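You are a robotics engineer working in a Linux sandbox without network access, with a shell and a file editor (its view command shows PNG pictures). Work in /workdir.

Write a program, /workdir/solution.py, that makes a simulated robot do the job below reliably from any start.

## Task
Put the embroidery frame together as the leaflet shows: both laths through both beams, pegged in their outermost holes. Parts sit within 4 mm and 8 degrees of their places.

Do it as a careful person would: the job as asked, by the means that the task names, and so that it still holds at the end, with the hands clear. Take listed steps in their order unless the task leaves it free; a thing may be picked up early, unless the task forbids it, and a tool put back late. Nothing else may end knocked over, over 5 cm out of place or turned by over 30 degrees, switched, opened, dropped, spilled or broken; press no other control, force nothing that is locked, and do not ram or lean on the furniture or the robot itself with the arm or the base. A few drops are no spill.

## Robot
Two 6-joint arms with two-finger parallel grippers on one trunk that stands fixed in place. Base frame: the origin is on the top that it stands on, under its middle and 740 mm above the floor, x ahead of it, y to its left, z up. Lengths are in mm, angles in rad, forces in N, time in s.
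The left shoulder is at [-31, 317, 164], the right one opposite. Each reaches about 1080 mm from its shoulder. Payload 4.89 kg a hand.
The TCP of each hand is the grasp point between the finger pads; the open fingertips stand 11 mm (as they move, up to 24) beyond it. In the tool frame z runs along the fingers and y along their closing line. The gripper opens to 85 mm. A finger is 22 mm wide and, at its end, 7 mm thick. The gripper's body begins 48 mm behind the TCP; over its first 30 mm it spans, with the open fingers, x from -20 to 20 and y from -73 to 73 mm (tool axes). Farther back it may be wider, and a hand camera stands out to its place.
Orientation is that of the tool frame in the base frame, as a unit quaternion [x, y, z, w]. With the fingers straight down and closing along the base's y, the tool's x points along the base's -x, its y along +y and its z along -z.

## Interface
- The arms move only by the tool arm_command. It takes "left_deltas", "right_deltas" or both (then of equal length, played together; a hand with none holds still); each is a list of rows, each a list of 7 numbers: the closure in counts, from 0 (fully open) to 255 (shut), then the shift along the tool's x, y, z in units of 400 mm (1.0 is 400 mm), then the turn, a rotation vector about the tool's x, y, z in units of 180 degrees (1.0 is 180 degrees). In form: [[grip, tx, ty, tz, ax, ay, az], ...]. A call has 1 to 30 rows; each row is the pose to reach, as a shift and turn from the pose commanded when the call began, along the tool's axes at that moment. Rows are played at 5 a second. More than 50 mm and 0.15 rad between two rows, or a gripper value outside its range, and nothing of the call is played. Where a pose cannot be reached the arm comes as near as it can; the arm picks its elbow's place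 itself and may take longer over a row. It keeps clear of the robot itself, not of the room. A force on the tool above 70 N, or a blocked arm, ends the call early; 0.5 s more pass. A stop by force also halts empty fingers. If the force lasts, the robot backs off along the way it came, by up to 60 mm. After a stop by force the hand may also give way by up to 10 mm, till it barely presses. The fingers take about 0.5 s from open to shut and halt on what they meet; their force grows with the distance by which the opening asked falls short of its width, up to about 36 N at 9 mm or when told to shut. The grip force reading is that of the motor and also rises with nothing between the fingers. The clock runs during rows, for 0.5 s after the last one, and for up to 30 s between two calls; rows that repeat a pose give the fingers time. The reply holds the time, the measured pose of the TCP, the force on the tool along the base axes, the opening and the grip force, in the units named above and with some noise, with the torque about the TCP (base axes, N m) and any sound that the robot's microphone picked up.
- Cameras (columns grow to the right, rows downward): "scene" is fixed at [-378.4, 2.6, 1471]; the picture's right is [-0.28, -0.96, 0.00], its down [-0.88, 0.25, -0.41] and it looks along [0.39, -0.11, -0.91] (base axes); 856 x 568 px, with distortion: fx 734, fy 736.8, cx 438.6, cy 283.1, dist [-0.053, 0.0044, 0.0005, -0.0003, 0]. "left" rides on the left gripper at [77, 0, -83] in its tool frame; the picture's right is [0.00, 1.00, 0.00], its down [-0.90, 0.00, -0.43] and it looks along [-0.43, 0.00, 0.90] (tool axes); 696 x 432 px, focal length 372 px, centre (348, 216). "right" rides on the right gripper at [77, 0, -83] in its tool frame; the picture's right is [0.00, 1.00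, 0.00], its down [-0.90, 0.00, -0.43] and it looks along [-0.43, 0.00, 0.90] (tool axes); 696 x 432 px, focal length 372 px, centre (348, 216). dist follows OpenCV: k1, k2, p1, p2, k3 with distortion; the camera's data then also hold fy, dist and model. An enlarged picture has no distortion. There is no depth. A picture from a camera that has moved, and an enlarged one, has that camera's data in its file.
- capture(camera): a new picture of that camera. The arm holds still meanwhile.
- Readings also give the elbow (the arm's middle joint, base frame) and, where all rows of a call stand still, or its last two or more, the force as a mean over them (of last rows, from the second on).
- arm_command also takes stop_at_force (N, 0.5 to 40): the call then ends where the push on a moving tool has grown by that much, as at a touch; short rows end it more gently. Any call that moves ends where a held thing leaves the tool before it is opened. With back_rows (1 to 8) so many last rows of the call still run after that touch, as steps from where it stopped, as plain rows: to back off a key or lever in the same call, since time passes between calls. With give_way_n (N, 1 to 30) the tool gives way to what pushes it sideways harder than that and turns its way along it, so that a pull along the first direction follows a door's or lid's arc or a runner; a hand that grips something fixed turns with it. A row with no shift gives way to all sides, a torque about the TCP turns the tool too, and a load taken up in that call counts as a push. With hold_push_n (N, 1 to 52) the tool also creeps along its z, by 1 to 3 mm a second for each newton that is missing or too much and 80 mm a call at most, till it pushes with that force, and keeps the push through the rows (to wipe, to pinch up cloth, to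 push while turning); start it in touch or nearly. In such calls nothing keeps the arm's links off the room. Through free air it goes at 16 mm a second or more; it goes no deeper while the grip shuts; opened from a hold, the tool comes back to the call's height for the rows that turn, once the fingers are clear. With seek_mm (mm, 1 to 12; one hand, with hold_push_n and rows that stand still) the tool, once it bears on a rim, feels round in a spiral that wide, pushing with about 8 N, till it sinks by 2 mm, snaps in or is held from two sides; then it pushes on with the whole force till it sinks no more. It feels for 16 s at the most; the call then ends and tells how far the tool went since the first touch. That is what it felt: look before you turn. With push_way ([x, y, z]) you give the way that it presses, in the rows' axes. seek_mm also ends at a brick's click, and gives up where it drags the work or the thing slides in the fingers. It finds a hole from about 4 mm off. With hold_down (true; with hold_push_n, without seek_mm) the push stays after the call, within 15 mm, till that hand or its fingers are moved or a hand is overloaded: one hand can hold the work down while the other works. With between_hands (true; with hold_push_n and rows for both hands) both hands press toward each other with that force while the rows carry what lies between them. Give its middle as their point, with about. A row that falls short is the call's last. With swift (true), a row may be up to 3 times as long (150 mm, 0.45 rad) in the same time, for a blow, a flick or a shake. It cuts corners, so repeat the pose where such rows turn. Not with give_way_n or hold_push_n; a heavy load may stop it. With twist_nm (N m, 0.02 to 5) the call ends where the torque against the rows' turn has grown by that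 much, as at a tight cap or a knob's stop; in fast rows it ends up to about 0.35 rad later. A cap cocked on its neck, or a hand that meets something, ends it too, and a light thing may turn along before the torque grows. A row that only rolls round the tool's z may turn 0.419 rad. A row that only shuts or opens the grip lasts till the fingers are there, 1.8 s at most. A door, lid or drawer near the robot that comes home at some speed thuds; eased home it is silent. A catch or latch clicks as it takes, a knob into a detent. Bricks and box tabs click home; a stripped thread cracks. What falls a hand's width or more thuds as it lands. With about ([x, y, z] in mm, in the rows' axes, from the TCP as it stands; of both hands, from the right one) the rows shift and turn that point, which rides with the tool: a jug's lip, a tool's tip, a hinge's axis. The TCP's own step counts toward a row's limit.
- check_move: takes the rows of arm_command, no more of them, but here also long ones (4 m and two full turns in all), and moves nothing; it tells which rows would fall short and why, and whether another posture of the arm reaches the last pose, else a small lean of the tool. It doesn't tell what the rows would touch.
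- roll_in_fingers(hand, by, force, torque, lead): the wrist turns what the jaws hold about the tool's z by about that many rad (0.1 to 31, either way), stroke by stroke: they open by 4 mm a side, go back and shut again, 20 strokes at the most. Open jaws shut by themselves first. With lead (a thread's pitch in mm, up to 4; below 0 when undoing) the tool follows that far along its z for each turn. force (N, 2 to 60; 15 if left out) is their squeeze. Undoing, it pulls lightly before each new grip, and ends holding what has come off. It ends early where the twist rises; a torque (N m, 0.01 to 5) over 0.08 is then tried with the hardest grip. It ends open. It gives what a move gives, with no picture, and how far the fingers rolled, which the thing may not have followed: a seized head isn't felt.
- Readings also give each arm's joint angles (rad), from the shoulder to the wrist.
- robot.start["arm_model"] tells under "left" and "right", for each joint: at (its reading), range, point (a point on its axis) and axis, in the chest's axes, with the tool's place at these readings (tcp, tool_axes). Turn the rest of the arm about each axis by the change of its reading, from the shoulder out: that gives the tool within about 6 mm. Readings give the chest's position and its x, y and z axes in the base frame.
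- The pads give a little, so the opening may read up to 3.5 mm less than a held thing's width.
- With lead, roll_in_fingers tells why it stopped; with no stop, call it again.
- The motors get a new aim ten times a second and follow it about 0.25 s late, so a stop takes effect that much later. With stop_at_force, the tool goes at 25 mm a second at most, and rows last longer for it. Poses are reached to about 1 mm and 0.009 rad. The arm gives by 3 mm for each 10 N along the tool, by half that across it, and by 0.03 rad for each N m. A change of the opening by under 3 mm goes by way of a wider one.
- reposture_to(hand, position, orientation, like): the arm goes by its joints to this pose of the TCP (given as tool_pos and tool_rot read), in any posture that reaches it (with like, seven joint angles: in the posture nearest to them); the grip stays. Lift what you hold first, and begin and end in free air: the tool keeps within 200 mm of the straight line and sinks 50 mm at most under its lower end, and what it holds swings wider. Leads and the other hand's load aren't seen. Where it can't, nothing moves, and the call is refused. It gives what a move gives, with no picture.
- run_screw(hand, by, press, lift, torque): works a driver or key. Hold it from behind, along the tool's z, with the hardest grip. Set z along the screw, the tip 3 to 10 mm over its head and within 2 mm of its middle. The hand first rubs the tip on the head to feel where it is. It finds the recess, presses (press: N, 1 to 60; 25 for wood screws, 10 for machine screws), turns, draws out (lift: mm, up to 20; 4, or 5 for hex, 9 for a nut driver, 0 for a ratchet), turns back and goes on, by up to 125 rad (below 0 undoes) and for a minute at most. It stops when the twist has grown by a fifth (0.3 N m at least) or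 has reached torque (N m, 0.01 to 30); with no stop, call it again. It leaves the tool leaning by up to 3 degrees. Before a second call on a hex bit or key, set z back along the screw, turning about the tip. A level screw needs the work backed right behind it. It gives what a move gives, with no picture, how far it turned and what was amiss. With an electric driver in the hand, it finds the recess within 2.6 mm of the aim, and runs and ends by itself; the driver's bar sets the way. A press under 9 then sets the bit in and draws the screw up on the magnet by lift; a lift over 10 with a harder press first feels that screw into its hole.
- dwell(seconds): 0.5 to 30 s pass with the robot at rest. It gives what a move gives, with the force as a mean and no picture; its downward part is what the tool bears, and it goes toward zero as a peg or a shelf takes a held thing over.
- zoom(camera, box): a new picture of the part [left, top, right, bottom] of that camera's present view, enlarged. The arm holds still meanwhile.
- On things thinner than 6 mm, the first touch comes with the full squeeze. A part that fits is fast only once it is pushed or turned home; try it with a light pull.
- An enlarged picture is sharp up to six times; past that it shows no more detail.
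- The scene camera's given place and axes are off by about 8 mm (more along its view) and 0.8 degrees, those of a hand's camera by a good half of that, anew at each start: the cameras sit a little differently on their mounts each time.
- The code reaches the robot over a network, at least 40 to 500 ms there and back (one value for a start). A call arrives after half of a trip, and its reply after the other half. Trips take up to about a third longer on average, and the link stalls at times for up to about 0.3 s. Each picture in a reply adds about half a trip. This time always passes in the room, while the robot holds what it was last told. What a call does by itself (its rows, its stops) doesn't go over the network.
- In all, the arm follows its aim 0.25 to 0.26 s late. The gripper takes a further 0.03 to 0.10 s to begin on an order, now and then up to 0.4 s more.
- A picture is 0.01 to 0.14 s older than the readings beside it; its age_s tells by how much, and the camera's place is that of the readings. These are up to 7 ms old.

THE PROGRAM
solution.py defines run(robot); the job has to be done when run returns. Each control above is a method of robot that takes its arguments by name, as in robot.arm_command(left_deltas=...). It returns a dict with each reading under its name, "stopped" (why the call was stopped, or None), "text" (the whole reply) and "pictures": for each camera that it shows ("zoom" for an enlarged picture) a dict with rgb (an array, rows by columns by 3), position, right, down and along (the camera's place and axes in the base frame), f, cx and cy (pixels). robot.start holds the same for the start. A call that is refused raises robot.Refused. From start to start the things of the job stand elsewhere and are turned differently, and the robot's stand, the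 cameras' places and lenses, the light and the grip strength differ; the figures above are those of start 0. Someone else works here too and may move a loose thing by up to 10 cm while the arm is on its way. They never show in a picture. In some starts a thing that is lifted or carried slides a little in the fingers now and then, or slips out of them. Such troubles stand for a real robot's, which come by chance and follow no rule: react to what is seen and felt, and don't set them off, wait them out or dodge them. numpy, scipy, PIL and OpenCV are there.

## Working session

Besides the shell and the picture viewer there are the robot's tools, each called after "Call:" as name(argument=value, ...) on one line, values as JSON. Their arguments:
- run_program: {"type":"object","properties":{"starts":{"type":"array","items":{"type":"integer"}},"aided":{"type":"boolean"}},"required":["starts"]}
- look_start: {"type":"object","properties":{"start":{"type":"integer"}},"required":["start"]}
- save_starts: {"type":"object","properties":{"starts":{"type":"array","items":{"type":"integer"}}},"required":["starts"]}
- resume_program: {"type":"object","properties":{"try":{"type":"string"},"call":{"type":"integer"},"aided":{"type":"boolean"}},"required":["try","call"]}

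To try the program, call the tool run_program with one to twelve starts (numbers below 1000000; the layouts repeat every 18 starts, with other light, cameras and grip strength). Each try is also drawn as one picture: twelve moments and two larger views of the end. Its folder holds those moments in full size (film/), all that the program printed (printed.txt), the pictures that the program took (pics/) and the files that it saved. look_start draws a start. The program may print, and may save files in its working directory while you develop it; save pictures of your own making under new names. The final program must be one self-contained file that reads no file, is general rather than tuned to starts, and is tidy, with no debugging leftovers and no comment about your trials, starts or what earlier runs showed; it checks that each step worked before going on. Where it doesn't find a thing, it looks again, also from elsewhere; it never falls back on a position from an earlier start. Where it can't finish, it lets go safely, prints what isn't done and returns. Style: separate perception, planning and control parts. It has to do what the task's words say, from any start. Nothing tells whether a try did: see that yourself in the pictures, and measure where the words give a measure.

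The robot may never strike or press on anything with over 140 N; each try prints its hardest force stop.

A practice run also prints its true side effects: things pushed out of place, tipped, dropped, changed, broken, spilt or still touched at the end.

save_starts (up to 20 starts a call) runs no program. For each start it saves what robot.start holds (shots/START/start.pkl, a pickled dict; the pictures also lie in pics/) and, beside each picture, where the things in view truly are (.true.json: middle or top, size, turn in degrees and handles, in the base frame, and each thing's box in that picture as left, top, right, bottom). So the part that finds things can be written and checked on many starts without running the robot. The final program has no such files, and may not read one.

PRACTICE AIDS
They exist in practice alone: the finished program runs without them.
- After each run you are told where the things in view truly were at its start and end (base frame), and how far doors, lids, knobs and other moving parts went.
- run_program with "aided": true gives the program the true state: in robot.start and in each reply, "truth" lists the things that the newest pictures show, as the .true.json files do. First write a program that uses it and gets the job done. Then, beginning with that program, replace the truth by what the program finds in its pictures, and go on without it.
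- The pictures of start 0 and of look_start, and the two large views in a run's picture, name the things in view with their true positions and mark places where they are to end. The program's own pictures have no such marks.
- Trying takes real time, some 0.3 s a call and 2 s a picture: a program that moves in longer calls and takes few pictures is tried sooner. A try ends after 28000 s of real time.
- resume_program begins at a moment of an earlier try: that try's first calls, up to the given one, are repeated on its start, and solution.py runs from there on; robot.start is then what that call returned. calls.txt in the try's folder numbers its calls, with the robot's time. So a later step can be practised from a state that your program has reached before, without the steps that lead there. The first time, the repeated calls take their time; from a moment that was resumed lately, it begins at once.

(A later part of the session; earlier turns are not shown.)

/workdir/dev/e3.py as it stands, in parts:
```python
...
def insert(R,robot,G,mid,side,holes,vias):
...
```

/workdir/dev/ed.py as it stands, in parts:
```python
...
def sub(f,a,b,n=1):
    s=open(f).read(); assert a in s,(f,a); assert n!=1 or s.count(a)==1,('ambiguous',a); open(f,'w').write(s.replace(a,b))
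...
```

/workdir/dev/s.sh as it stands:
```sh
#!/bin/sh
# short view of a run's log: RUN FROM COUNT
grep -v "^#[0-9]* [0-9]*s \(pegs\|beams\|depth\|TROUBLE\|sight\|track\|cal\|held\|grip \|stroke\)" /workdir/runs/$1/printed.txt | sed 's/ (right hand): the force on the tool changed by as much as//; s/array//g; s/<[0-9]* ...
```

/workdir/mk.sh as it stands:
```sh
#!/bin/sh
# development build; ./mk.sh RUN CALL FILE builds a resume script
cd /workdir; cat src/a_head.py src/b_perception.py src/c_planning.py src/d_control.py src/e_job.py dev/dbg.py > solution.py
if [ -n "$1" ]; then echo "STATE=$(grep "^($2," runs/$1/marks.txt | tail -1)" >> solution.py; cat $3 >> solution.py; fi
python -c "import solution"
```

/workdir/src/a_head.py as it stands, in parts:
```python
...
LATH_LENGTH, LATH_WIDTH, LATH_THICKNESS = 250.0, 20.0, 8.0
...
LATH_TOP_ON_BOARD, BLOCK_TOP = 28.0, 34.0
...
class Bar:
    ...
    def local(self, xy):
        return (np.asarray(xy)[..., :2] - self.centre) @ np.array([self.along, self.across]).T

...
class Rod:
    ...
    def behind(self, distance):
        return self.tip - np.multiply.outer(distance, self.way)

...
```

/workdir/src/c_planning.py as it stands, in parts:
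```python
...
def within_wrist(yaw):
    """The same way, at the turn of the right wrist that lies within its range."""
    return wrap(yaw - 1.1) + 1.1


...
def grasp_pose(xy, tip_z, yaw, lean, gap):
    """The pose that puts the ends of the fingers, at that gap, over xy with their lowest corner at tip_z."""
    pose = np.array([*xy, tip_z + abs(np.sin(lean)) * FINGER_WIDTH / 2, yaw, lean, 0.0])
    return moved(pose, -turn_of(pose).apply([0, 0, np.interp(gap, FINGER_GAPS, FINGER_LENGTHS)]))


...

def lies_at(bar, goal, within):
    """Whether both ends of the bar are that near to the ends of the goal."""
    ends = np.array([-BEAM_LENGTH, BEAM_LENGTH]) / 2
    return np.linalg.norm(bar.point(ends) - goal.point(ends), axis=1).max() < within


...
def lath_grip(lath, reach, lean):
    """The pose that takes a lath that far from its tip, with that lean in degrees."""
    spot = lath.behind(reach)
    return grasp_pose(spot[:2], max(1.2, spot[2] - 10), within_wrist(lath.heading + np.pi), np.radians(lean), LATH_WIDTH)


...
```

```bash
cd /workdir; cat src/e_job.py
```

```text
class Assembly:
    """The job, step by step. Each step looks first, acts, and checks what came of it."""

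    TRIES = 10

    def __init__(self, robot):
        self.robot = robot
        self.left, self.right = Hand(robot, "left"), Hand(robot, "right")
        self.left_parked = True
        self.beams = None
        self.pair = None
        self.misses = 0

    # Looking

    def views(self, poses):
        """Pictures from those of the poses that the right hand gets to."""
        self.right.set_gap(85)
        for pose in poses:
            try:
                self.right.go(pose)
            except Trouble:
                continue
            yield self.right.look()

    def search(self, poses, finder, what):
        """What the finder gives from the first of these poses where it finds anything."""
        for view in self.views(poses):
            found = finder(view)
            if found:
                return found
            log('NOT FOUND', what, fp(self.right.pose))
        raise Trouble(f"cannot find {what}")

    def ready_arms(self):
        """Takes the left arm out of the way and brings the right hand over the table."""
        for hand, way in ((self.left, LEFT_WAY_FROM_START + LEFT_WAY_OUT), (self.right, RIGHT_WAY_IN)):
            hand.travel(raised(hand.aim, way[0][2] - hand.aim[2]), *way)

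    def bring_left(self):
        self.right.go(RIGHT_ASIDE)
        if self.left_parked:
            self.left_parked = False
            self.left.travel(*LEFT_WAY_OUT[1::-1], LEFT_READY)

    def park_left(self):
        if not self.left_parked:
            self.right.go(RIGHT_ASIDE)
            self.left.leave(85)
            self.left.travel(LEFT_READY, *LEFT_WAY_OUT)
            self.left_parked = True

    def survey(self):
        """Calibrates the right hand's camera on the holes in the parts."""
        views = list(self.views(SURVEY))
        if calibrate(views, TABLE) > 0.6 and calibrate(views + list(self.views(BEAM_VIEWS + LATH_VIEWS)), TABLE) > 0.6:
            raise Trouble("the hand camera's pictures do not agree with each other")
        log('cal', self.right.camera.mount)

    def find_block(self):
        block = self.search(PEG_VIEWS, lambda view: find_block(view, BOARD_SIDE), "the block for the pegs")
        log('pegs', block.pegs, block.holes, tr('peg'))
        return block

    def find_both_beams(self):
        """The nearer and the farther beam, as seen from the right."""
        def both(view):
            beams = [beam.facing(0) for beam in find_beams(view, TABLE)]
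            return len(beams) == 2 and sorted(beams, key=lambda beam: beam.centre[1])

        close = [view_pose(middle_of(*self.beams).centre + [48, 0], BEAM_HEIGHT, 245, 0, 25)] if self.beams else []
        self.beams = self.search(close + BEAM_VIEWS, both, "both beams")
        log('beams', *map(fb, self.beams), 'rel', self.beams[0].local(self.beams[1].centre), tr('beam'))
        return self.beams

    # The beams

    def slide_beam(self, beam, other, *goals):
        """Takes a beam and slides it over the table by way of the goals."""
        hand = self.right
        grip, *_ = hand.first_in_reach([grip, carried(grip, beam, goals[-1])] for grip in beam_grips(beam, other))
        hand.approach(grip, 41, within=1.5)
        hand.take(BEAM_WIDTH)
        held, start = measure_beam(hand.look(), beam) or beam, hand.pose
        log('held', fb(held), fb(beam))
        for goal in goals:
            if not hand.shift(carried(start, held, goal) - hand.pose, limit=15):
                raise Trouble("the beam does not slide")
        hand.settle(carried(start, held, goals[-1]), 0.5, 2)
        hand.leave(40)

    def push(self, spot, way, gap, length):
        """Pushes along the table with the edges of both fingers, from just before the spot."""
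        hand = self.right
        start = grasp_pose(spot - (FINGER_WIDTH / 2 + 6) * way, 5, np.arctan2(-way[1], -way[0]), 0, gap)
        hand.approach(start, gap, within=2)
        hand.shift((6 + length) * way, limit=8)
        back = moved(hand.aim, -5 * way)
        hand.travel(back, raised(back, 45), step=20)

    def pair_beams(self):
        """Lays the beams side by side with their ends flush, so that their slots line up."""
        for _ in range(12):
            near, far = self.find_both_beams()
            (along, across), pair = near.local(far.centre), middle_of(near, far)
            askew = abs(far.angle - near.angle)
            if abs(along) > 20 or across > 76 or askew > 0.12:
                if lies_at(near, PAIRING_PLACE, 12):
                    self.slide_beam(far, near, near.shifted(0, 62))
                else:
                    self.slide_beam(near, far, PAIRING_PLACE)
            elif across > BEAM_WIDTH + 0.8 or askew > 0.006:
                self.push(far.point(0, BEAM_WIDTH / 2), -near.across, 85, across - BEAM_WIDTH + 4)
            elif abs(along) > 0.7:
                self.push(pair.point(BEAM_LENGTH / 2 + abs(along) / 2), -pair.along, 25, abs(along) + 4)
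            else:
                self.pair = pair
                return
        raise Trouble("the beams do not come to lie side by side")

    def grip_pair(self, station, lean):
        """Takes both beams in the left hand, that far from their middle."""
        hand = self.left
        grip = grasp_pose(self.pair.point(station), 4, self.pair.angle, np.radians(lean), 2 * BEAM_WIDTH)
        self.bring_left()
        hand.set_gap(85)
        if hand.off(grip) > 5:
            hand.approach(grip, 85, within=1.5, height=60)
        hand.take(2 * BEAM_WIDTH)

    def slide_pair(self, goal):
        """Has the left hand slide both beams there, with whatever is in them."""
        if not lies_at(self.pair, goal, 5):
            self.grip_pair(*SLIDING_HOLD)
            if not self.left.shift(carried(self.left.pose, self.pair, goal) - self.left.pose, step=12, limit=20):
                raise Trouble("the beams do not slide")
            self.pair, self.beams = goal, beams_of(goal)

    def sight_pair(self, threading):
        """Measures the held beams by the ends at which the lath goes in."""
        station = threading.side * SLOT_OFFSET

        def both(view):
            beams = [measure_beam(view, beam) for beam in beams_of(self.pair)]
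            return all(beams) and [by_its_hole(view, beam, station) for beam in beams]

        end, yaw = self.pair.point(station, -20), np.degrees(self.pair.angle) - 90
        poses = [view_pose(end, BEAM_HEIGHT, away, yaw, lean) for away, lean in ((190, 45), (230, 50), (200, 38))]
        near, far = self.search(poses, both, "the ends of the beams")
        log('sight', fb(near), fb(far), tr('beam'))
        self.pair = middle_of(near, far)
        if abs(near.local(far.centre)[0]) > 1.4:
            raise Trouble("the slots of the beams do not line up")

    # The laths

    def return_lath(self, lath, threading, place):
        """Picks up a lath that lies astray and lays it on the board again."""
        hand = self.right
        self.misses += 1
        grip, *way, _ = hand.first_in_reach(ways_to_rack(lath, threading, place, self.misses - 1))
        log('return lath', lath, fp(grip), tr('lath'))
        hand.approach(grip, 32, short=lath_grip_leeway(lath, grip))
        hand.take(LATH_WIDTH)
        hand.travel(way[0], step=10)
        hand.travel(*way[1:], step=25)
        hand.set_down()
        self.misses = 0

    def gather_laths(self, number):
        """Sees to it that the laths still to be fitted lie on the board; gives the depth of one that is started."""
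        threading, places = THREADINGS[number], rack_places(self.find_block())
        for _ in range(4):
            racked = []
            for view in self.views(LATH_VIEWS):
                racked += [k for k, place in enumerate(places) if any(
                    lies_on(lath, place) for lath in locate_laths(view, BOARD_SIDE))]
                if len(set(racked)) >= len(places) - number:
                    return None
            pair = middle_of(*self.find_both_beams())

            def others(view):
                return [lath for lath in locate_laths(view, TABLE) if not any(lies_on(lath, p) for p in places)
                        and all(done.depth_of(pair, lath) is None for done in THREADINGS[:number])]

            lath = max(self.search(LATH_OVERVIEWS, others, "a lath"), key=lambda lath: lath.behind(LATH_LENGTH / 2)[2])
            if threading.depth_of(pair, lath) is not None:
                return threading.depth_of(pair, lath)
            self.return_lath(lath, threading, places[max(set(range(len(places))) - set(racked))])
        raise Trouble("the laths do not come to lie on the board")

    def take_lath(self, threading):
        hand = self.right
        laths = self.search(LATH_VIEWS, lambda view: find_laths(view, LATH_TOP_ON_BOARD, BOARD_SIDE), "a lath")
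        lath = Rod.of(min(laths, key=lambda lath: lath.centre[1]).facing(0))
        hand.approach(lath_grip(lath, threading.reach, threading.lean), 32)
        hand.take(LATH_WIDTH)
        grasp = Grasp.of(hand.pose, lath.tip)
        hand.travel(raised(hand.aim, LATH_CARRY_TOP - LATH_TOP_ON_BOARD), step=15)
        return self.check_lath(grasp)

    def check_lath(self, grasp):
        """How the lath sits in the fingers now."""
        hand = self.right
        hand.check_hold(LATH_WIDTH)
        seen = locate_lath(hand.look(), grasp.lath_at(hand.pose))
        if seen is None:
            raise Trouble("the lath does not show between the fingers")
        log('track', seen.tip - grasp.tip_at(hand.pose), np.degrees(seen.rise - grasp.lath_at(hand.pose).rise).round(2))
        return Grasp.of(hand.pose, seen.tip, seen.rise)

    def depth_of(self, grasp):
        """How far the tip of the held lath is in its slot."""
        return self.pair.local(grasp.tip_at(self.right.pose))[1] + BEAM_WIDTH

    def feed(self, grasp, depth, step=5.0, limit=10.0):
        """Moves the held lath along its slot to that depth; gives False if it met something."""
        return self.right.shift(self.pair.across * (depth - self.depth_of(grasp)), step, limit)

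    def thread_lath(self, threading):
        """Brings a lath from the board and starts it through both beams; gives how deep it is."""
        hand = self.right
        grasp = self.take_lath(threading)
        before = threading.lath_in(self.pair, -5)
        way = [*threading.carry_places(), before.lifted_to(LATH_CARRY_TOP), before.lifted_to(SLOT_Z + 16)]
        hand.travel(*map(grasp.pose_for_lath, way), step=25)
        for lift in (0.3, 1.5, -0.9, 2.7, -2.1):
            grasp = self.check_lath(grasp)
            ready = grasp.pose_for_lath(before.lifted_to(SLOT_Z + LATH_THICKNESS / 2 + lift))
            hand.shift(ready - hand.pose, limit=5)
            hand.settle(ready, 0.4)
            entered = self.feed(grasp, 12, 3, 4) and self.feed(grasp, min(threading.stroke, THREADED_DEPTH), 5, 8)
            log('enter', lift, entered, self.depth_of(grasp), grasp.tip_at(hand.pose)[2], hand.force)
            if entered:
                depth = self.depth_of(grasp)
                hand.leave(32, 40)
                return depth
            self.feed(grasp, -5)
        raise Trouble("the lath does not go into its slot")

    def sight_lath(self, threading, depth):
        """The lath that is about so deep in its slot."""
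        def by_holes(view):
            outside = LATH_HOLES[LATH_HOLES + LATH_LENGTH / 2 > depth + 8]
            guesses = (threading.lath_in(self.pair, depth + more) for more in (0, 4, -4, 8, -8, 12, -12))
            return next(filter(None, (measure_lath(view, guess, outside) for guess in guesses)), None)

        spot, yaw = self.pair.point(threading.side * SLOT_OFFSET, -85), np.degrees(self.pair.angle) - 90
        poses = [view_pose(spot, LATH_TOP_IN_SLOT, away, yaw, lean) for away, lean in ((170, 25), (200, 15), (230, 25))]
        return self.search(poses, by_holes, "the lath in its slot")

    def set_lath(self, threading, depth, within):
        """Slides the lath until its outermost hole lies under the hole of the far beam."""
        hand = self.right
        for _ in range(5):
            lath = self.sight_lath(threading, depth)
            tip = lath.point(-LATH_LENGTH / 2)
            depth = self.pair.local(tip)[1] + BEAM_WIDTH
            log('depth', depth, fb(lath), tr('lath'))
            if abs(THREADED_DEPTH - depth) < within:
                return
            stroke, sag = min(THREADED_DEPTH - depth, 45), sag_in_slot(depth)
            _, grip, _ = hand.first_in_reach(lath_strokes(lath, depth, stroke, threading.lean))
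            hand.approach(grip, 32, height=60)
            hand.take(LATH_WIDTH)
            grasp = Grasp.of(hand.pose, at_height(tip, SLOT_Z - 0.4 + sag * depth), sag * np.cos(grip[YAW] - lath.angle))
            log('grip', fp(grip))
            hand.shift(grasp.pose_for(at_height(tip, SLOT_Z), hand.pose[YAW]) - hand.pose)
            if self.feed(grasp, depth + stroke):
                self.feed(grasp, depth + stroke)
            depth = self.depth_of(grasp)
            log('stroke', depth, hand.force)
            hand.leave(32, 40)
        raise Trouble("the lath does not come to its depth")

    def fit_lath(self, number):
        threading, depth = THREADINGS[number], None
        if self.pair is None:
            depth = self.gather_laths(number)
            self.pair_beams()
        self.slide_pair(threading.place)
        self.grip_pair(*threading.hold)
        self.sight_pair(threading)
        self.set_lath(threading, depth or self.thread_lath(threading), 0.9)

    # The pegs

    def clear_for_pegs(self):
        """Slides the work to where the frame has room, and takes the left hand away."""
        if self.pair is None:
            self.pair_beams()
        self.slide_pair(PEGGING_PLACE)
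        self.park_left()

    def draw_aside(self, beam, by):
        """Slides a beam that has no room for a finger beside it, with the fingertips pressed on its top."""
        hand = self.right
        if abs(hand.touch(grasp_pose(beam.centre, BEAM_HEIGHT, beam.angle, 0, 0), 3)) > 3:
            raise Trouble("the beam is not where it was")
        hand.drag(by * beam.across, 14)
        log('dragged', hand.force, fp(hand.pose))
        hand.rise(50)

    def spread(self, within):
        """Slides the near beam along the laths to their outermost holes, square to the far one."""
        for _ in range(10):
            near, far = self.find_both_beams()
            goal, apart = far.shifted(0, -2 * OUTER_HOLE), -far.local(near.centre)[1]
            if (np.abs(offsets_at_slots(near, goal)) < [1.8, within]).all():
                return
            if apart < BEAM_WIDTH + 20:
                way = 1 if far.centre[1] < FAR_BEAM_PLACE.centre[1] else -1
                self.draw_aside(far if way > 0 else near, way * (BEAM_WIDTH + 27 - apart))
            elif apart < 150 and not lies_at(far, FAR_BEAM_PLACE, 6) and FAR_BEAM_PLACE.local(near.centre)[1] > -192:
                self.slide_beam(far, near, FAR_BEAM_PLACE)
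            else:
                self.slide_beam(near, far, far.shifted(0, -apart), goal)
        raise Trouble("the near beam does not come to the outermost holes")

    def line_up(self, number):
        """Sees to it that a lath's outermost hole lies under the hole that gets this peg."""
        if number < len(THREADINGS):
            self.pair = self.find_both_beams()[1].shifted(0, -BEAM_WIDTH / 2)
            self.set_lath(THREADINGS[number], THREADED_DEPTH, 1.3)
        else:
            self.spread(1.0)

    def put_peg(self, grasp, hole, floor, yaw):
        """Carries the held peg to a hole on that level and sets it in; gives False if it does not go in."""
        hand = self.right
        hand.check_hold(2 * PEG_RADIUS)
        hand.travel(*peg_route(hand.aim, grasp.pose_for(at_height(hole + 22 * unit(yaw), floor + 16), yaw)), step=30)
        hand.check_hold(2 * PEG_RADIUS)
        seen = measure_hole(hand.look(), hole, floor) if grasp.lean > 0 else None
        log('hole', seen, hole, 'tip', grasp.tip_at(hand.pose), tr('peg'))
        hole = hole if seen is None else seen
        for aside in (0, 2, -2, 4, -4):
            ready = grasp.pose_for(at_height(hole + aside * unit(yaw), floor + 10), yaw)
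            hand.travel(ready, step=15)
            hand.settle(ready, 0.4, 4)
            hand.shift([0, 0, -38], step=2.5, limit=7)
            hand.check_hold(2 * PEG_RADIUS)
            log('   in', grasp.tip_at(hand.pose) - at_height(hole, floor - PEG_SHAFT), hand.force)
            if grasp.tip_at(hand.pose)[2] < floor - 13:
                hand.leave(30, 40)
                return True
            hand.shift([0, 0, ready[2] - hand.pose[2]], step=5)
        return False

    def press_peg(self, number):
        """Presses on the place of a peg's head; gives whether a peg is home there."""
        hand, yaw = self.right, np.radians(THREADINGS[number % 2].peg_yaw)
        proud = hand.touch(pressing_pose(peg_holes(self.beams)[number], BEAM_HEIGHT + PEG_HEAD, yaw, PEG_LEAN), 8)
        log('proud', proud, hand.force, tr('peg'))
        hand.rise(40)
        return abs(proud) < 2.5

    def find_fallen_peg(self, known):
        """A peg that is none of those whose heads are known."""
        for view in self.views(OVERVIEWS):
            for place, _ in brass_spots(view, PEG_RADIUS, PEG_GROUND, known):
                views = islice(self.views(filter(self.right.can_reach, views_round(place))), 3)
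                peg = locate_peg(list(views), place, known)
                log('fallen', place, peg, tr('peg'))
                if peg:
                    return peg
        raise Trouble("cannot find the missing peg")

    def take_fallen_peg(self, peg):
        """Tries one grip after another until the fingers find room; gives the one that they shut in."""
        hand = self.right
        self.misses += 1
        for grip in filter(hand.can_reach, fallen_peg_grips(peg, self.misses - 1)):
            try:
                hand.approach(grip, opening_for(peg, grip), short=4)
            except Trouble:
                hand.rise(25)
                continue
            hand.set_gap(0)
            log('gripped', hand.gap, fp(grip))
            if not 4 < hand.gap < opening_for(peg, grip) - 3:
                raise Trouble("the fingers missed the peg")
            self.misses = 0
            return grip
        raise Trouble("the fingers find no room beside the peg")

    def return_peg(self, peg, hole):
        """Sets a fallen peg in that hole of the block, or else lays it so that this can be done next."""
        hand = self.right
        grip = self.take_fallen_peg(peg)
        if is_steep(peg) and peg.rise < 0 or grip[LEAN] >= np.radians(UPRIGHTING_LEAN):
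            grasp = peg_grasp(hand.pose, peg if is_steep(peg) else laid_flat(peg))
            hand.shift([0, 0, 40], step=8)
            if self.put_peg(grasp, hole, BLOCK_TOP, np.sign(grasp.lean + 0.2) * np.pi / 2):
                return
            hand.go(np.array([*OPEN_PLACE, *hand.aim[2:]]))
        else:
            hand.go(laying_pose(grip, peg), step=25)
        hand.set_down()

    def gather_pegs(self, number):
        """Sees to it that the pegs still to be set stand in the block; gives their places."""
        wanted, block = len(PEG_PLACES) - number, self.find_block()
        if len(block.pegs) < wanted:
            self.find_both_beams()
            if self.press_peg(number):
                return []
        for _ in range(6):
            if len(block.pegs) >= wanted:
                return block.pegs
            known = heads_of(block.pegs, BLOCK_TOP) + heads_of(peg_holes(self.beams)[:number], BEAM_HEIGHT)
            self.return_peg(self.find_fallen_peg(known), block.holes[-1])
            block = self.find_block()
        raise Trouble("a peg does not come back to the block")

    def fit_peg(self, number):
        hand, places = self.right, self.gather_pegs(number)
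        if not places:
            return
        self.line_up(number)
        peg = upright_peg(places[-1], BLOCK_TOP)
        hand.approach(peg_grip(peg, np.pi / 2, np.degrees(PEG_LEAN)), 30)
        hand.take(2 * PEG_RADIUS)
        grasp = peg_grasp(hand.pose, peg)
        hand.shift([0, 0, 32], step=6)
        yaw = np.radians(THREADINGS[number % 2].peg_yaw)
        if not self.put_peg(grasp, peg_holes(self.beams)[number], BEAM_HEIGHT, yaw):
            self.put_peg(grasp, places[-1], BLOCK_TOP, np.pi / 2)
            raise Trouble("the peg does not go into the frame")
        if not self.press_peg(number):
            raise Trouble("the peg is not home")

    def check_frame(self):
        """Squares the frame, and looks whether a peg stands in each of its corners."""
        self.spread(2.5)
        unseen = peg_holes(self.beams)
        for view in self.views([self.right.aim, *BEAM_VIEWS]):
            log('corners', [measure_peg(view, hole, BEAM_HEIGHT) for hole in unseen], unseen)
            unseen = [hole for hole in unseen if measure_peg(view, hole, BEAM_HEIGHT) is None]
            if not unseen:
                return
        raise Trouble(f"{len(unseen)} of the pegs do not show in their holes")

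    # The whole

    def let_go(self):
        """Sets down whatever is held and takes both hands off the work."""
        self.pair = None
        self.right.set_down()
        self.right.set_gap(85)
        self.park_left()

    def attempt(self, step, *arguments):
        """Does a step; after any trouble it lets go and begins the step anew. Gives whether it worked."""
        for number in range(self.TRIES):
            try:
                if number:
                    self.let_go()
                step(*arguments)
                return True
            except (Trouble, self.robot.Refused) as trouble:
                print(f"Trouble: {trouble}")
                log('TROUBLE', tr('beam'), tr('lath'), tr('peg'))
                if limit(): return False
        return False

    def work(self, first=0):
        steps = [("readying the arms", self.ready_arms), ("finding the parts", self.survey)]
        steps += [(f"lath {k + 1}", self.fit_lath, k) for k in range(len(THREADINGS))]
        steps += [("making room for the frame", self.clear_for_pegs)]
        steps += [(f"peg {k + 1}", self.fit_peg, k) for k in range(len(PEG_PLACES))]
        steps += [("the last check", self.check_frame)]
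        steps = steps[first:]
        while steps and (mark(10 - len(steps), self) or self.attempt(*steps[0][1:])):
            steps.pop(0)
        self.attempt(self.let_go)
        print("Not done: " + ", ".join(step[0] for step in steps) if steps else "The frame is put together.")


def run(robot):
    robot = spy(robot)
    Assembly(robot).work()
```

```bash
cd /workdir; dev/s.sh 048_start4 0 70 260; echo ------; dev/s.sh 048_start7 0 50 260
```

```text
#0 0s MARK 0
#2 11s MARK 1
#16 33s MARK 2
#65 130s FORCED DROP lath [198.18 -6.31 58.33 | -89.26 30.02 0.00]
Trouble: forced drop
#84 169s return lath Rod(tip=([197.05, 131.04, 4.75]), way=([0. , 1. , 0.01])) [197.02 -2.20 27.62 | -90.01 20.00 0.00] <106 -161 24 y-90 t0> <197 6 4 y180 t0>
#93 190s STOP right [114.20 -212.80 48.20 | -0.32 19.70 -0.18] for [114.05 -212.94 13.70 | -0.24 19.65 -0.00] 1 [-0.2 0.1 -0.5]
#120 244s FORCED DROP lath [173.32 -100.66 75.48 | -34.50 30.27 0.00]
Trouble: forced drop
#139 282s return lath Rod(tip=([ 269.48, -161.01, 13.34]), way=([ 0.86, -0.51, 0.04])) [168.92 -101.84 27.62 | -30.47 20.00 0.00] <106 -161 24 y-90 t0> <162 -98 9 y-121 t4>
#148 299s STOP right [115.10 -213.40 41.90 | -0.20 22.26 -0.20] for [114.39 -213.42 15.08 | -0.22 22.04 -0.00] 1 [ 0.2 -0.2 0. ]
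#175 351s FORCED DROP lath [145.55 -161.57 75.73 | -14.63 30.10 0.08]
Trouble: forced drop
#194 388s return lath Rod(tip=([ 255.59, -190.79, 31.56]), way=([ 0.96, -0.26, -0. ])) [142.92 -160.14 48.28 | -15.22 20.00 0.00] <106 -161 24 y-90 t0> <135 -158 32 y-105 t0>
#203 404s STOP right [114.50 -214.20 48.80 | -0.48 19.81 0.08] for [113.85 -213.11 14.95 | -0.26 19.85 0.01] [ 0.9 -0.2 0.1]
#218 424s return lath Rod(tip=([ 230.4 , -215.94, 31.41]), way=([ 1. , -0.01, -0. ])) [117.47 -214.40 48.14 | -0.78 30.00 0.00] <78 -215 24 y-88 t0> <105 -214 32 y-91 t0>
#226 438s STOP right [119.80 -160.60 48.60 | -0.35 29.80 -0.03] for [118.21 -161.08 15.33 | -0.25 29.83 0.01] [ 1.2 -0.1 1.5]
#240 459s return lath Rod(tip=([ 232.52, -161.44, 31.23]), way=([ 1. , -0.01, -0. ])) [107.52 -160.71 45.83 | -0.33 0.00 0.00] <80 -162 24 y-88 t0> <107 -161 32 y-90 t0>
#249 474s STOP right [106.30 -161.00 46.00 | -0.23 -0.23 -0.00] for [106.36 -160.92 15.33 | -0.24 -0.22 0.01] [ 0.6 -0.5 0.4]
#263 495s return lath Rod(tip=([ 230.69, -162.01, 31.85]), way=([ 1. , -0.01, -0. ])) [105.70 -161.10 46.04 | -0.42 0.00 0.00] <79 -161 24 y-90 t0> <106 -161 32 y-90 t0>
#273 511s STOP right [105.90 -161.90 45.90 | -0.11 0.00 -0.23] for [105.99 -161.20 14.69 | -0.24 -0.03 -0.01] [-0.3 -0.4 0.9]
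Trouble: the laths do not come to lie on the board
#290 539s return lath Rod(tip=([ 230.82, -162.21, 31.89]), way=([ 1., -0., -0.])) [105.82 -161.67 46.08 | -0.25 0.00 0.00] <79 -162 24 y-90 t0> <106 -162 32 y-90 t0>
#298 553s STOP right [105.50 -161.30 45.70 | -0.34 -0.23 -0.00] for [106.08 -160.97 14.93 | -0.27 -0.05 -0.00] [-1.6 -1.6 3.6]
#312 574s return lath Rod(tip=([ 230.55, -162.21, 31.28]), way=([ 1. , -0.01, -0. ])) [105.55 -161.44 45.92 | -0.35 0.00 0.00] <78 -161 24 y-90 t0> <106 -161 32 y-90 t0>
#322 590s STOP right [107.20 -160.10 46.20 | -0.34 -0.34 -0.00] for [106.38 -160.95 15.57 | -0.27 -0.25 -0.00] [0.8 0.9 1.2]
#336 611s return lath Rod(tip=([ 232.04, -161.2 , 31.29]), way=([ 1. , -0.01, -0. ])) [107.05 -160.39 45.78 | -0.37 0.00 0.00] <80 -160 24 y-90 t0> <107 -160 32 y-90 t0>
#346 627s STOP right [106.30 -158.70 45.40 | -0.46 -0.34 -0.00] for [106.37 -161.03 15.25 | -0.27 -0.18 0.01] [-1.3 0.1 1.3]
#360 648s return lath Rod(tip=([ 230.89, -160.13, 31.91]), way=([ 1. , -0.01, -0. ])) [105.89 -159.11 46.17 | -0.46 0.00 0.00] <79 -159 24 y-90 t0> <106 -159 32 y-90 t0>
#367 661s STOP right [106.10 -160.20 45.70 | -0.34 0.00 -0.23] for [106.11 -160.83 16.37 | -0.27 -0.06 -0.01] [-1. -0.5 2.4]
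Trouble: the laths do not come to lie on the board
#384 689s return lath Rod(tip=([ 231.11, -161.35, 31.4 ]), way=([ 1. , -0.01, -0. ])) [106.11 -160.36 45.85 | -0.45 0.00 0.00] <79 -160 24 y-90 t0> <106 -160 32 y-90 t0>
#392 704s STOP right [106.80 -161.30 46.00 | -0.34 -0.23 0.23] for [106.10 -161.08 15.33 | -0.22 -0.16 0.01] [0.5 0.7 1.4]
#406 725s return lath Rod(tip=([ 231.15, -162.45, 31.57]), way=([ 1. , -0.01, -0. ])) [106.16 -161.47 45.93 | -0.45 0.00 0.00] <79 -161 24 y-90 t0> <106 -161 32 y-90 t0>
#415 740s STOP right [106.70 -161.70 45.80 | -0.11 -0.23 -0.00] for [106.19 -161.26 15.41 | -0.21 -0.12 -0.00] [0.1 0. 0.8]
#429 761s return lath Rod(tip=([ 231.63, -161.94, 31.61]), way=([ 1., -0., -0.])) [106.63 -161.79 46.02 | -0.07 0.00 0.00] <79 -161 24 y-90 t0> <107 -162 32 y-90 t0>
#439 777s STOP right [106.40 -161.00 46.40 | -0.11 -0.11 -0.11] for [106.16 -161.08 15.09 | -0.21 -0.14 -0.01] [-0.3 -0.5 1.4]
#453 798s return lath Rod(tip=([ 231.16, -161.18, 31.62]), way=([ 1., -0., -0.])) [106.16 -160.83 46.02 | -0.16 0.00 0.00] <79 -161 24 y-90 t0> <106 -161 32 y-90 t0>
#462 813s STOP right [106.00 -160.60 46.60 | -0.00 0.00 -0.11] for [106.06 -161.34 15.81 | -0.21 -0.13 -0.01] [1.5 0.3 0.2]
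Trouble: the laths do not come to lie on the board
#479 841s return lath Rod(tip=([ 230.75, -160.91, 31.55]), way=([ 1., 0., -0.])) [105.75 -161.06 45.96 | 0.07 0.00 0.00] <78 -161 24 y-90 t0> <106 -161 32 y-90 t0>
#488 857s STOP right [106.30 -161.20 45.90 | -0.46 -0.11 -0.00] for [106.01 -161.23 14.77 | -0.26 -0.14 -0.00] [ 0.4 -0.3 0. ]
#502 878s return lath Rod(tip=([ 231.38, -162.7 , 31.24]), way=([ 1. , -0.01, -0. ])) [106.38 -161.58 45.87 | -0.52 0.00 0.00] <79 -161 24 y-90 t0> <106 -161 32 y-90 t0>
#512 894s STOP right [107.20 -161.20 45.50 | -0.23 -0.11 -0.11] for [105.91 -161.17 14.69 | -0.25 -0.22 -0.01] [-0.6 -1.6 2.8]
#526 915s return lath Rod(tip=([ 231.86, -161.86, 31.37]), way=([ 1. , -0.01, -0. ])) [106.86 -161.19 45.77 | -0.31 0.00 0.00] <80 -161 24 y-90 t0> <107 -161 32 y-90 t0>
#535 930s STOP right [107.40 -159.60 46.00 | -0.23 -0.11 0.11] for [106.29 -161.01 15.49 | -0.25 -0.13 0.00] [ 0.1 -0.2 0.6]
#549 951s return lath Rod(tip=([ 231.63, -159.9 , 31.51]), way=([ 1., -0., -0.])) [106.63 -159.74 45.79 | -0.07 0.00 0.00] <79 -160 24 y-90 t0> <107 -160 32 y-90 t0>
#557 965s STOP right [107.70 -159.70 45.70 | -0.11 -0.23 0.11] for [106.16 -161.01 14.45 | -0.25 -0.08 0.01] [-0.6 0. 0.6]
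Trouble: the laths do not come to lie on the board
#574 993s return lath Rod(tip=([ 231.76, -160.08, 31.82]), way=([ 1., -0., -0.])) [106.76 -159.94 46.17 | -0.06 0.00 0.00] <80 -160 24 y-90 t0> <107 -160 32 y-90 t0>
#583 1008s STOP right [105.30 -159.00 46.20 | 0.00 0.00 0.11] for [106.00 -160.80 14.69 | -0.26 -0.10 0.01] [ 0.7 0.6 -0.4]
#597 1029s return lath Rod(tip=([ 230.5 , -159.67, 31.73]), way=([ 1., -0., -0.])) [105.50 -159.52 45.97 | -0.07 0.00 0.00] <78 -159 24 y-90 t0> <106 -159 32 y-90 t0>
Traceback (most recent call last):
 File "solution.py", line 1562, in run
 Assembly(robot).work()
 ~~~~~~~~~~~~~~~~~~~~^^
 File "solution.py", line 1554, in work
 while steps and (mark(10 - len(steps), self) or self.attempt(*steps[0][1:])):
 ~~~~~~~~~~~~^^^^^^^^^^^^^^^
 File "solution.py", line 1539, in attempt
 step(*arguments)
 ~~~~^^^^^^^^^^^^
 File "solution.py", line 1359, in fit_lath
 depth = self.gather_laths(number)
 File "solution.py", line 1269, in gather_laths
 self.return_lath(lath, threading, places[max(set(range(len(places))) - set(racked))])
------
#0 0s MARK 0
#2 11s MARK 1
#16 33s MARK 2
#87 145s FORCED DROP lath [154.40 -172.48 75.88 | -12.06 30.01 -0.00]
Trouble: forced drop
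#106 182s return lath Rod(tip=([ 264.41, -195.36, 31.82]), way=([ 0.98, -0.2 , 0. ])) [141.96 -170.25 45.90 | -11.59 0.00 0.00] <132 -162 24 y-91 t0> <142 -170 32 y-102 t0>
#109 188s STOP right [141.30 -169.10 51.40 | -11.71 0.15 -0.33] for [141.83 -170.16 45.74 | -11.60 0.01 -0.01] [-0.4 1. 1.7]
#114 196s STOP right [131.90 -161.70 52.20 | -1.03 -0.11 -0.34] for [131.84 -161.82 15.41 | -0.85 0.01 -0.02] [ 0.4 -1.6 0.5]
#128 217s return lath Rod(tip=([ 256.69, -163.83, 31.85]), way=([ 1. , -0.02, 0. ])) [131.71 -161.68 45.85 | -0.99 0.00 0.00] <132 -163 24 y-91 t0> <132 -162 32 y-91 t0>
#135 230s STOP right [132.00 -161.80 44.40 | -0.92 0.11 0.00] for [131.84 -161.96 14.85 | -0.84 0.05 0.00] [ 0.3 0.6 -0.2]
#149 251s return lath Rod(tip=([ 257.07, -163.96, 31.98]), way=([ 1. , -0.02, 0. ])) [132.09 -161.82 45.91 | -0.98 0.00 0.00] <132 -162 24 y-91 t0> <132 -162 32 y-91 t0>
#156 265s STOP right [132.00 -162.00 45.50 | -0.80 0.11 0.12] for [132.01 -161.94 14.61 | -0.84 0.09 0.00] [0.2 0.5 0.4]
#170 286s return lath Rod(tip=([ 256.95, -164.02, 31.61]), way=([ 1. , -0.02, 0. ])) [131.97 -161.89 45.63 | -0.98 0.00 0.00] <132 -162 24 y-91 t0> <132 -162 32 y-91 t0>
#177 299s STOP right [132.20 -161.50 46.10 | -1.03 0.12 -0.34] for [131.98 -161.96 15.41 | -0.85 0.05 -0.02] [-0.1 0.5 -0.5]
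Trouble: the laths do not come to lie on the board
#194 327s return lath Rod(tip=([ 256.52, -163.31, 31.6 ]), way=([ 1. , -0.02, -0. ])) [131.54 -161.11 45.77 | -1.01 0.00 0.00] <132 -161 24 y-91 t0> <131 -161 32 y-91 t0>
#201 340s STOP right [132.90 -161.60 45.40 | -1.15 0.12 -0.11] for [132.06 -161.82 15.01 | -0.88 -0.02 -0.01] [-0.3 -0.7 2.8]
#215 361s return lath Rod(tip=([ 257.11, -163.98, 31.52]), way=([ 1. , -0.02, 0. ])) [132.13 -161.73 45.54 | -1.03 0.00 0.00] <132 -162 24 y-91 t0> <132 -162 32 y-91 t0>
#222 374s STOP right [131.70 -161.80 45.20 | -0.80 -0.12 0.23] for [132.18 -161.84 14.93 | -0.86 0.03 0.01] [0.1 0.6 1.4]
#236 395s return lath Rod(tip=([ 257.15, -164.02, 31.7 ]), way=([ 1. , -0.02, -0. ])) [132.16 -161.92 45.82 | -0.96 0.00 0.00] <132 -162 24 y-91 t0> <132 -162 32 y-91 t0>
#243 408s STOP right [132.00 -161.60 45.40 | -0.80 0.23 -0.11] for [132.07 -162.02 15.25 | -0.86 0.00 -0.01] [-0.3 -1.2 2.3]
#257 429s return lath Rod(tip=([ 257.16, -164.14, 31.88]), way=([ 1. , -0.02, 0. ])) [132.18 -162.11 45.83 | -0.93 0.00 0.00] <132 -162 24 y-91 t0> <132 -162 32 y-91 t0>
#264 442s STOP right [132.00 -161.40 46.30 | -1.15 0.00 -0.23] for [132.12 -161.96 14.93 | -0.87 0.07 -0.01] [ 0.2 -0.2 -1.5]
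Trouble: the laths do not come to lie on the board
#281 471s return lath Rod(tip=([ 257.1 , -163.89, 31.79]), way=([ 1. , -0.02, 0. ])) [132.12 -161.71 45.84 | -1.00 0.00 0.00] <132 -162 24 y-91 t0> <132 -162 32 y-91 t0>
#288 484s STOP right [132.70 -161.50 46.00 | -0.80 0.11 0.23] for [132.22 -161.93 15.01 | -0.83 0.03 0.01] [ 0.5 0.3 -0.3]
#302 505s return lath Rod(tip=([ 258.01, -163.66, 31.56]), way=([ 1. , -0.02, 0. ])) [133.03 -161.64 45.60 | -0.93 0.00 0.00] <133 -162 24 y-91 t0> <133 -162 32 y-91 t0>
#309 518s STOP right [132.80 -162.30 46.10 | -0.69 0.12 -0.11] for [132.36 -161.93 14.93 | -0.83 0.04 -0.01] [-0.3 -0.1 1.5]
#323 539s return lath Rod(tip=([ 257.27, -164.16, 31.59]), way=([ 1. , -0.02, -0. ])) [132.29 -162.25 45.79 | -0.88 0.00 0.00] <133 -162 24 y-91 t0> <132 -162 32 y-91 t0>
#330 552s STOP right [133.20 -162.20 46.00 | -1.03 0.11 0.12] for [132.27 -162.13 15.33 | -0.85 -0.03 0.01] [-0.1 -0.3 3.4]
#344 573s return lath Rod(tip=([ 258.22, -164.47, 31.76]), way=([ 1. , -0.02, 0. ])) [133.24 -162.37 45.72 | -0.96 0.00 0.00] <133 -162 24 y-91 t0> <133 -162 32 y-91 t0>
#352 588s STOP right [132.40 -162.00 46.20 | -1.03 -0.12 0.11] for [132.21 -161.97 15.57 | -0.85 0.06 0.01] [-1.2 0. -0.4]
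Trouble: the laths do not come to lie on the board
#369 616s return lath Rod(tip=([ 256.82, -164.34, 31.83]), way=([ 1. , -0.02, 0. ])) [131.84 -162.03 45.83 | -1.06 0.00 0.00] <132 -162 24 y-91 t0> <132 -162 32 y-91 t0>
#377 630s STOP right [132.90 -161.60 45.10 | -0.92 0.12 -0.11] for [132.19 -161.78 14.93 | -0.84 0.05 -0.01] [ 0.7 0.1 -0.7]
#391 651s return lath Rod(tip=([ 257.79, -163.33, 31.62]), way=([ 1. , -0.02, 0. ])) [132.80 -161.40 45.66 | -0.89 0.00 0.00] <133 -161 24 y-91 t0> <133 -161 32 y-91 t0>
#398 664s STOP right [132.70 -161.70 46.20 | -0.80 0.11 0.23] for [132.15 -161.82 15.33 | -0.83 0.04 0.01] [-0.2 0. 0.6]
#412 686s return lath Rod(tip=([ 257.98, -163.96, 31.77]), way=([ 1. , -0.02, 0. ])) [132.99 -161.98 45.83 | -0.91 0.00 0.00] <133 -162 24 y-91 t0> <133 -162 32 y-91 t0>
#419 699s STOP right [132.10 -161.50 46.10 | -0.80 0.00 0.00] for [132.07 -161.78 15.25 | -0.83 0.02 0.00] [-0.6 -0.5 2.9]
#433 720s return lath Rod(tip=([ 256.99, -163.55, 31.58]), way=([ 1. , -0.02, -0. ])) [132.00 -161.60 45.86 | -0.89 0.00 0.00] <132 -162 24 y-91 t0> <132 -162 32 y-91 t0>
#442 735s STOP right [132.30 -162.00 46.60 | -1.15 -0.23 -0.12] for [132.02 -161.90 14.37 | -0.84 -0.06 0.01] [-0.3 0.2 -0.8]
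Trouble: the laths do not come to lie on the board
#459 763s return lath Rod(tip=([ 257.53, -164.43, 31.66]), way=([ 1. , -0.02, 0. ])) [132.55 -162.10 45.74 | -1.07 0.00 0.00] <132 -162 24 y-91 t0> <132 -162 32 y-91 t0>
#466 776s STOP right [132.30 -161.10 48.60 | -1.03 -0.34 0.11] for [132.06 -161.96 15.25 | -0.85 -0.00 0.01] [0. 0.4 0.5]
#480 797s return lath Rod(tip=([ 257.16, -163.71, 31.86]), way=([ 1. , -0.02, 0. ])) [132.19 -161.44 45.85 | -1.04 0.00 0.00] <132 -161 24 y-91 t0> <132 -161 32 y-91 t0>
#488 812s STOP right [132.20 -161.20 46.10 | -0.80 0.00 -0.11] for [132.12 -161.70 14.21 | -0.83 0.05 -0.01] [0.5 0. 0.1]
#502 833s return lath Rod(tip=([ 256.93, -162.96, 31.66]), way=([ 1. , -0.01, 0. ])) [131.94 -161.30 45.74 | -0.76 0.00 0.00] <132 -161 24 y-91 t0> <132 -161 32 y-91 t0>
#509 846s STOP right [132.20 -161.20 46.00 | -1.03 -0.00 0.11] for [132.12 -161.78 15.41 | -0.85 0.01 0.01] [0.4 0. 0.4]
#523 867s return lath Rod(tip=([ 256.98, -163.94, 31.83]), way=([ 1. , -0.02, 0. ])) [132.01 -161.52 45.85 | -1.11 0.00 0.00] <132 -161 24 y-91 t0> <132 -161 32 y-91 t0>
#532 882s STOP right [132.70 -161.70 45.90 | -1.03 0.00 0.00] for [132.08 -161.78 15.25 | -0.85 0.04 -0.01] [-0.1 -0.6 1.8]
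```

```bash
cd /workdir; cat dev/ed.py; python - <<'E'
import sys; sys.path.insert(0,'dev')
from ed import *
sub(C,'''    """The pose that takes a lath that far from its tip, with that lean in degrees."""
    spot = lath.behind(reach)
    return grasp_pose(spot[:2], max(1.2, spot[2] - 10), within_wrist(lath.heading + np.pi), np.radians(lean), LATH_WIDTH)
''','''    """The pose that takes a lath that far from its tip, but not one under it; the lean is in degrees."""
    spot = lath.behind(reach)
    tip_z = max(1.2, spot[2] - (3 if spot[2] > LATH_TOP_ON_BOARD else 10))
    return grasp_pose(spot[:2], tip_z, within_wrist(lath.heading + np.pi), np.radians(lean), LATH_WIDTH)
''')
sub(C,'''def lies_at(bar''','''def free_place(places, taken, lath):
    """The place on the board for a stray lath: not the one under it, where another may lie hidden."""
    free = [place for number, place in enumerate(places) if number not in taken]
    return max(free, key=lambda place: abs(place.local(lath.behind(LATH_LENGTH / 2))[1]))


def lies_at(bar''')
sub(E,'places[max(set(range(len(places))) - set(racked))]','free_place(places, racked, lath)')
E
grep -v "pegs\|beams \|TROUBLE" runs/048_start5/printed.txt | sed 's/ (right hand): the force on the tool changed by as much as//; s/array//g;s/  */ /g' | head -90 | cut -c1-200
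```

```text
A,B,C,D,E='src/a_head.py','src/b_perception.py','src/c_planning.py','src/d_control.py','src/e_job.py'
def sub(f,a,b,n=1):
    s=open(f).read(); assert a in s,(f,a); assert n!=1 or s.count(a)==1,('ambiguous',a); open(f,'w').write(s.replace(a,b))
def func(f,name,text):
    """replace a whole def"""
    import re
    s=open(f).read(); m=re.search(r'^( *)def %s\(.*?(?=^\1(?:def |class |@|# )|^\S|\Z)'%name if False else r'^( *)def %s\('%name,s,re.M); assert m,name
    ind=len(m.group(1)); lines=s[m.start():].split('\n'); k=1
    while k<len(lines) and (not lines[k].strip() or len(lines[k])-len(lines[k].lstrip())>ind): k+=1
    while not lines[k-1].strip(): k-=1
    open(f,'w').write(s[:m.start()]+text.strip('\n')+'\n'+'\n'.join(lines[k:]))
#0 0s MARK 0
#2 11s MARK 1
#16 33s cal [ 0.34 0.54 -3.52 -0. 0.01 0. ]
#16 33s MARK 2
#28 55s held (94.20 142.01 -10.28d z26.0) (93.75 141.94 -10.25d z26.0)
#56 76s held (100.20 293.14 5.16d z26.0) (99.95 293.66 5.23d z26.0)
#77 126s sight (98.91 152.91 -0.03d z26.0) (98.69 184.93 0.03d z26.0) <99 153 13 y-90 t0> <99 185 13 y-90 t0>
#85 139s track [ 0.15 -0.28 -0.15] -0.07
#87 143s FORCED DROP lath [159.38 -128.93 75.32 | -23.64 29.98 -0.00]
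Trouble: forced drop
#106 180s return lath Rod(tip=([ 278.18, -145.85, 12.85]), way=([ 0.95, -0.32, 0.03])) [167.66 -108.41 27.62 | -18.71 20.00 0.00] <106 -155 24 y-92 t0> <160 -106 9 y-109 t7>
#113 194s STOP right [112.50 -207.20 41.90 | -2.23 21.56 0.07] for [112.70 -207.21 15.36 | -2.23 21.84 0.00] 1 [-0.2 0.3 0.3]
#128 228s sight (98.93 152.77 0.26d z26.0) (98.83 184.73 0.32d z26.0) <99 153 13 y-90 t0> <99 185 13 y-90 t0>
#136 241s track [-0.01 -1.21 0.33] 0.05
#138 246s track [ 0.13 -0.08 0.06] 0.08
#142 255s enter 0.3 True 83.11449880833537 12.500507031807807 [-0.2 0. -0.5]
#147 261s depth 83.16699378984553 (194.16 95.40 -89.47d z16.0) <106 -155 24 y-92 t0> <194 95 12 y-180 t1>
#147 261s MARK 3
#158 294s sight (121.50 225.73 10.16d z26.0) (115.82 256.97 10.07d z26.0) <122 226 13 y-80 t0> <116 257 13 y-80 t0>
#168 309s track [ 0.04 0.07 -0.53] 0.0
#170 314s track [ 0.06 -0.24 1.45] -0.0
#175 321s STOP right [45.40 108.50 28.80 | -79.83 27.53 0.10] for [43.84 117.89 29.10 | -79.81 27.58 0.28] [0.4 0.2 0.5]
#175 321s enter 0.3 False 2.7883876852570246 12.943656135140635 [0.4 0.2 0.5]
#177 322s track [-0.16 0.05 0.09] -0.0
#182 329s STOP right [44.80 113.00 29.80 | -80.36 27.85 0.20] for [44.22 116.96 30.01 | -80.23 27.89 0.29] [-0.5 0.2 0.3]
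#182 329s enter 1.5 False 7.482132066349056 14.535787379793843 [-0.5 0.2 0.3]
#184 331s track [ 0.11 -0.02 -0.06] 0.0
#190 340s enter -0.9 True 41.54405866890471 12.68215879260088 [ 0.1 -0.9 0.6]
#195 346s depth 41.93156972986425 (44.76 111.28 -80.14d z16.0) <45 111 9 y-170 t2> <223 186 12 y-171 t1>
#200 353s grip [46.35 102.10 30.45 | -80.14 28.00 0.00]
#203 358s stroke 81.9923824439498 [-0.6 -7.4 -0.4]
#208 364s depth 76.01027806072739 (38.17 144.74 -80.81d z16.0) <38 144 12 y-171 t1> <223 186 12 y-172 t1>
#213 371s grip [39.66 135.54 30.45 | -80.81 28.00 0.00]
#216 375s stroke 83.19860891407146 [ 1.3 -0.4 -0.7]
#221 381s depth 82.82644245210966 (36.76 151.41 -80.83d z16.0) <37 151 12 y-171 t1> <223 186 12 y-171 t1>
#221 381s MARK 4
Traceback (most recent call last):
 File "solution.py", line 1562, in run
 Assembly(robot).work()
 ~~~~~~~~~~~~~~~~~~~~^^
 File "solution.py", line 1554, in work
 while steps and (mark(10 - len(steps), self) or self.attempt(*steps[0][1:])):
 ~~~~~~~~~~~~^^^^^^^^^^^^^^^
 File "solution.py", line 1539, in attempt
 step(*arguments)
 ~~~~^^^^^^^^^^^^
 File "solution.py", line 1649, in <lambda>
ZeroDivisionError: division by zero
```

```bash
cd /workdir; ./mk.sh
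```

```text
(no output)
```

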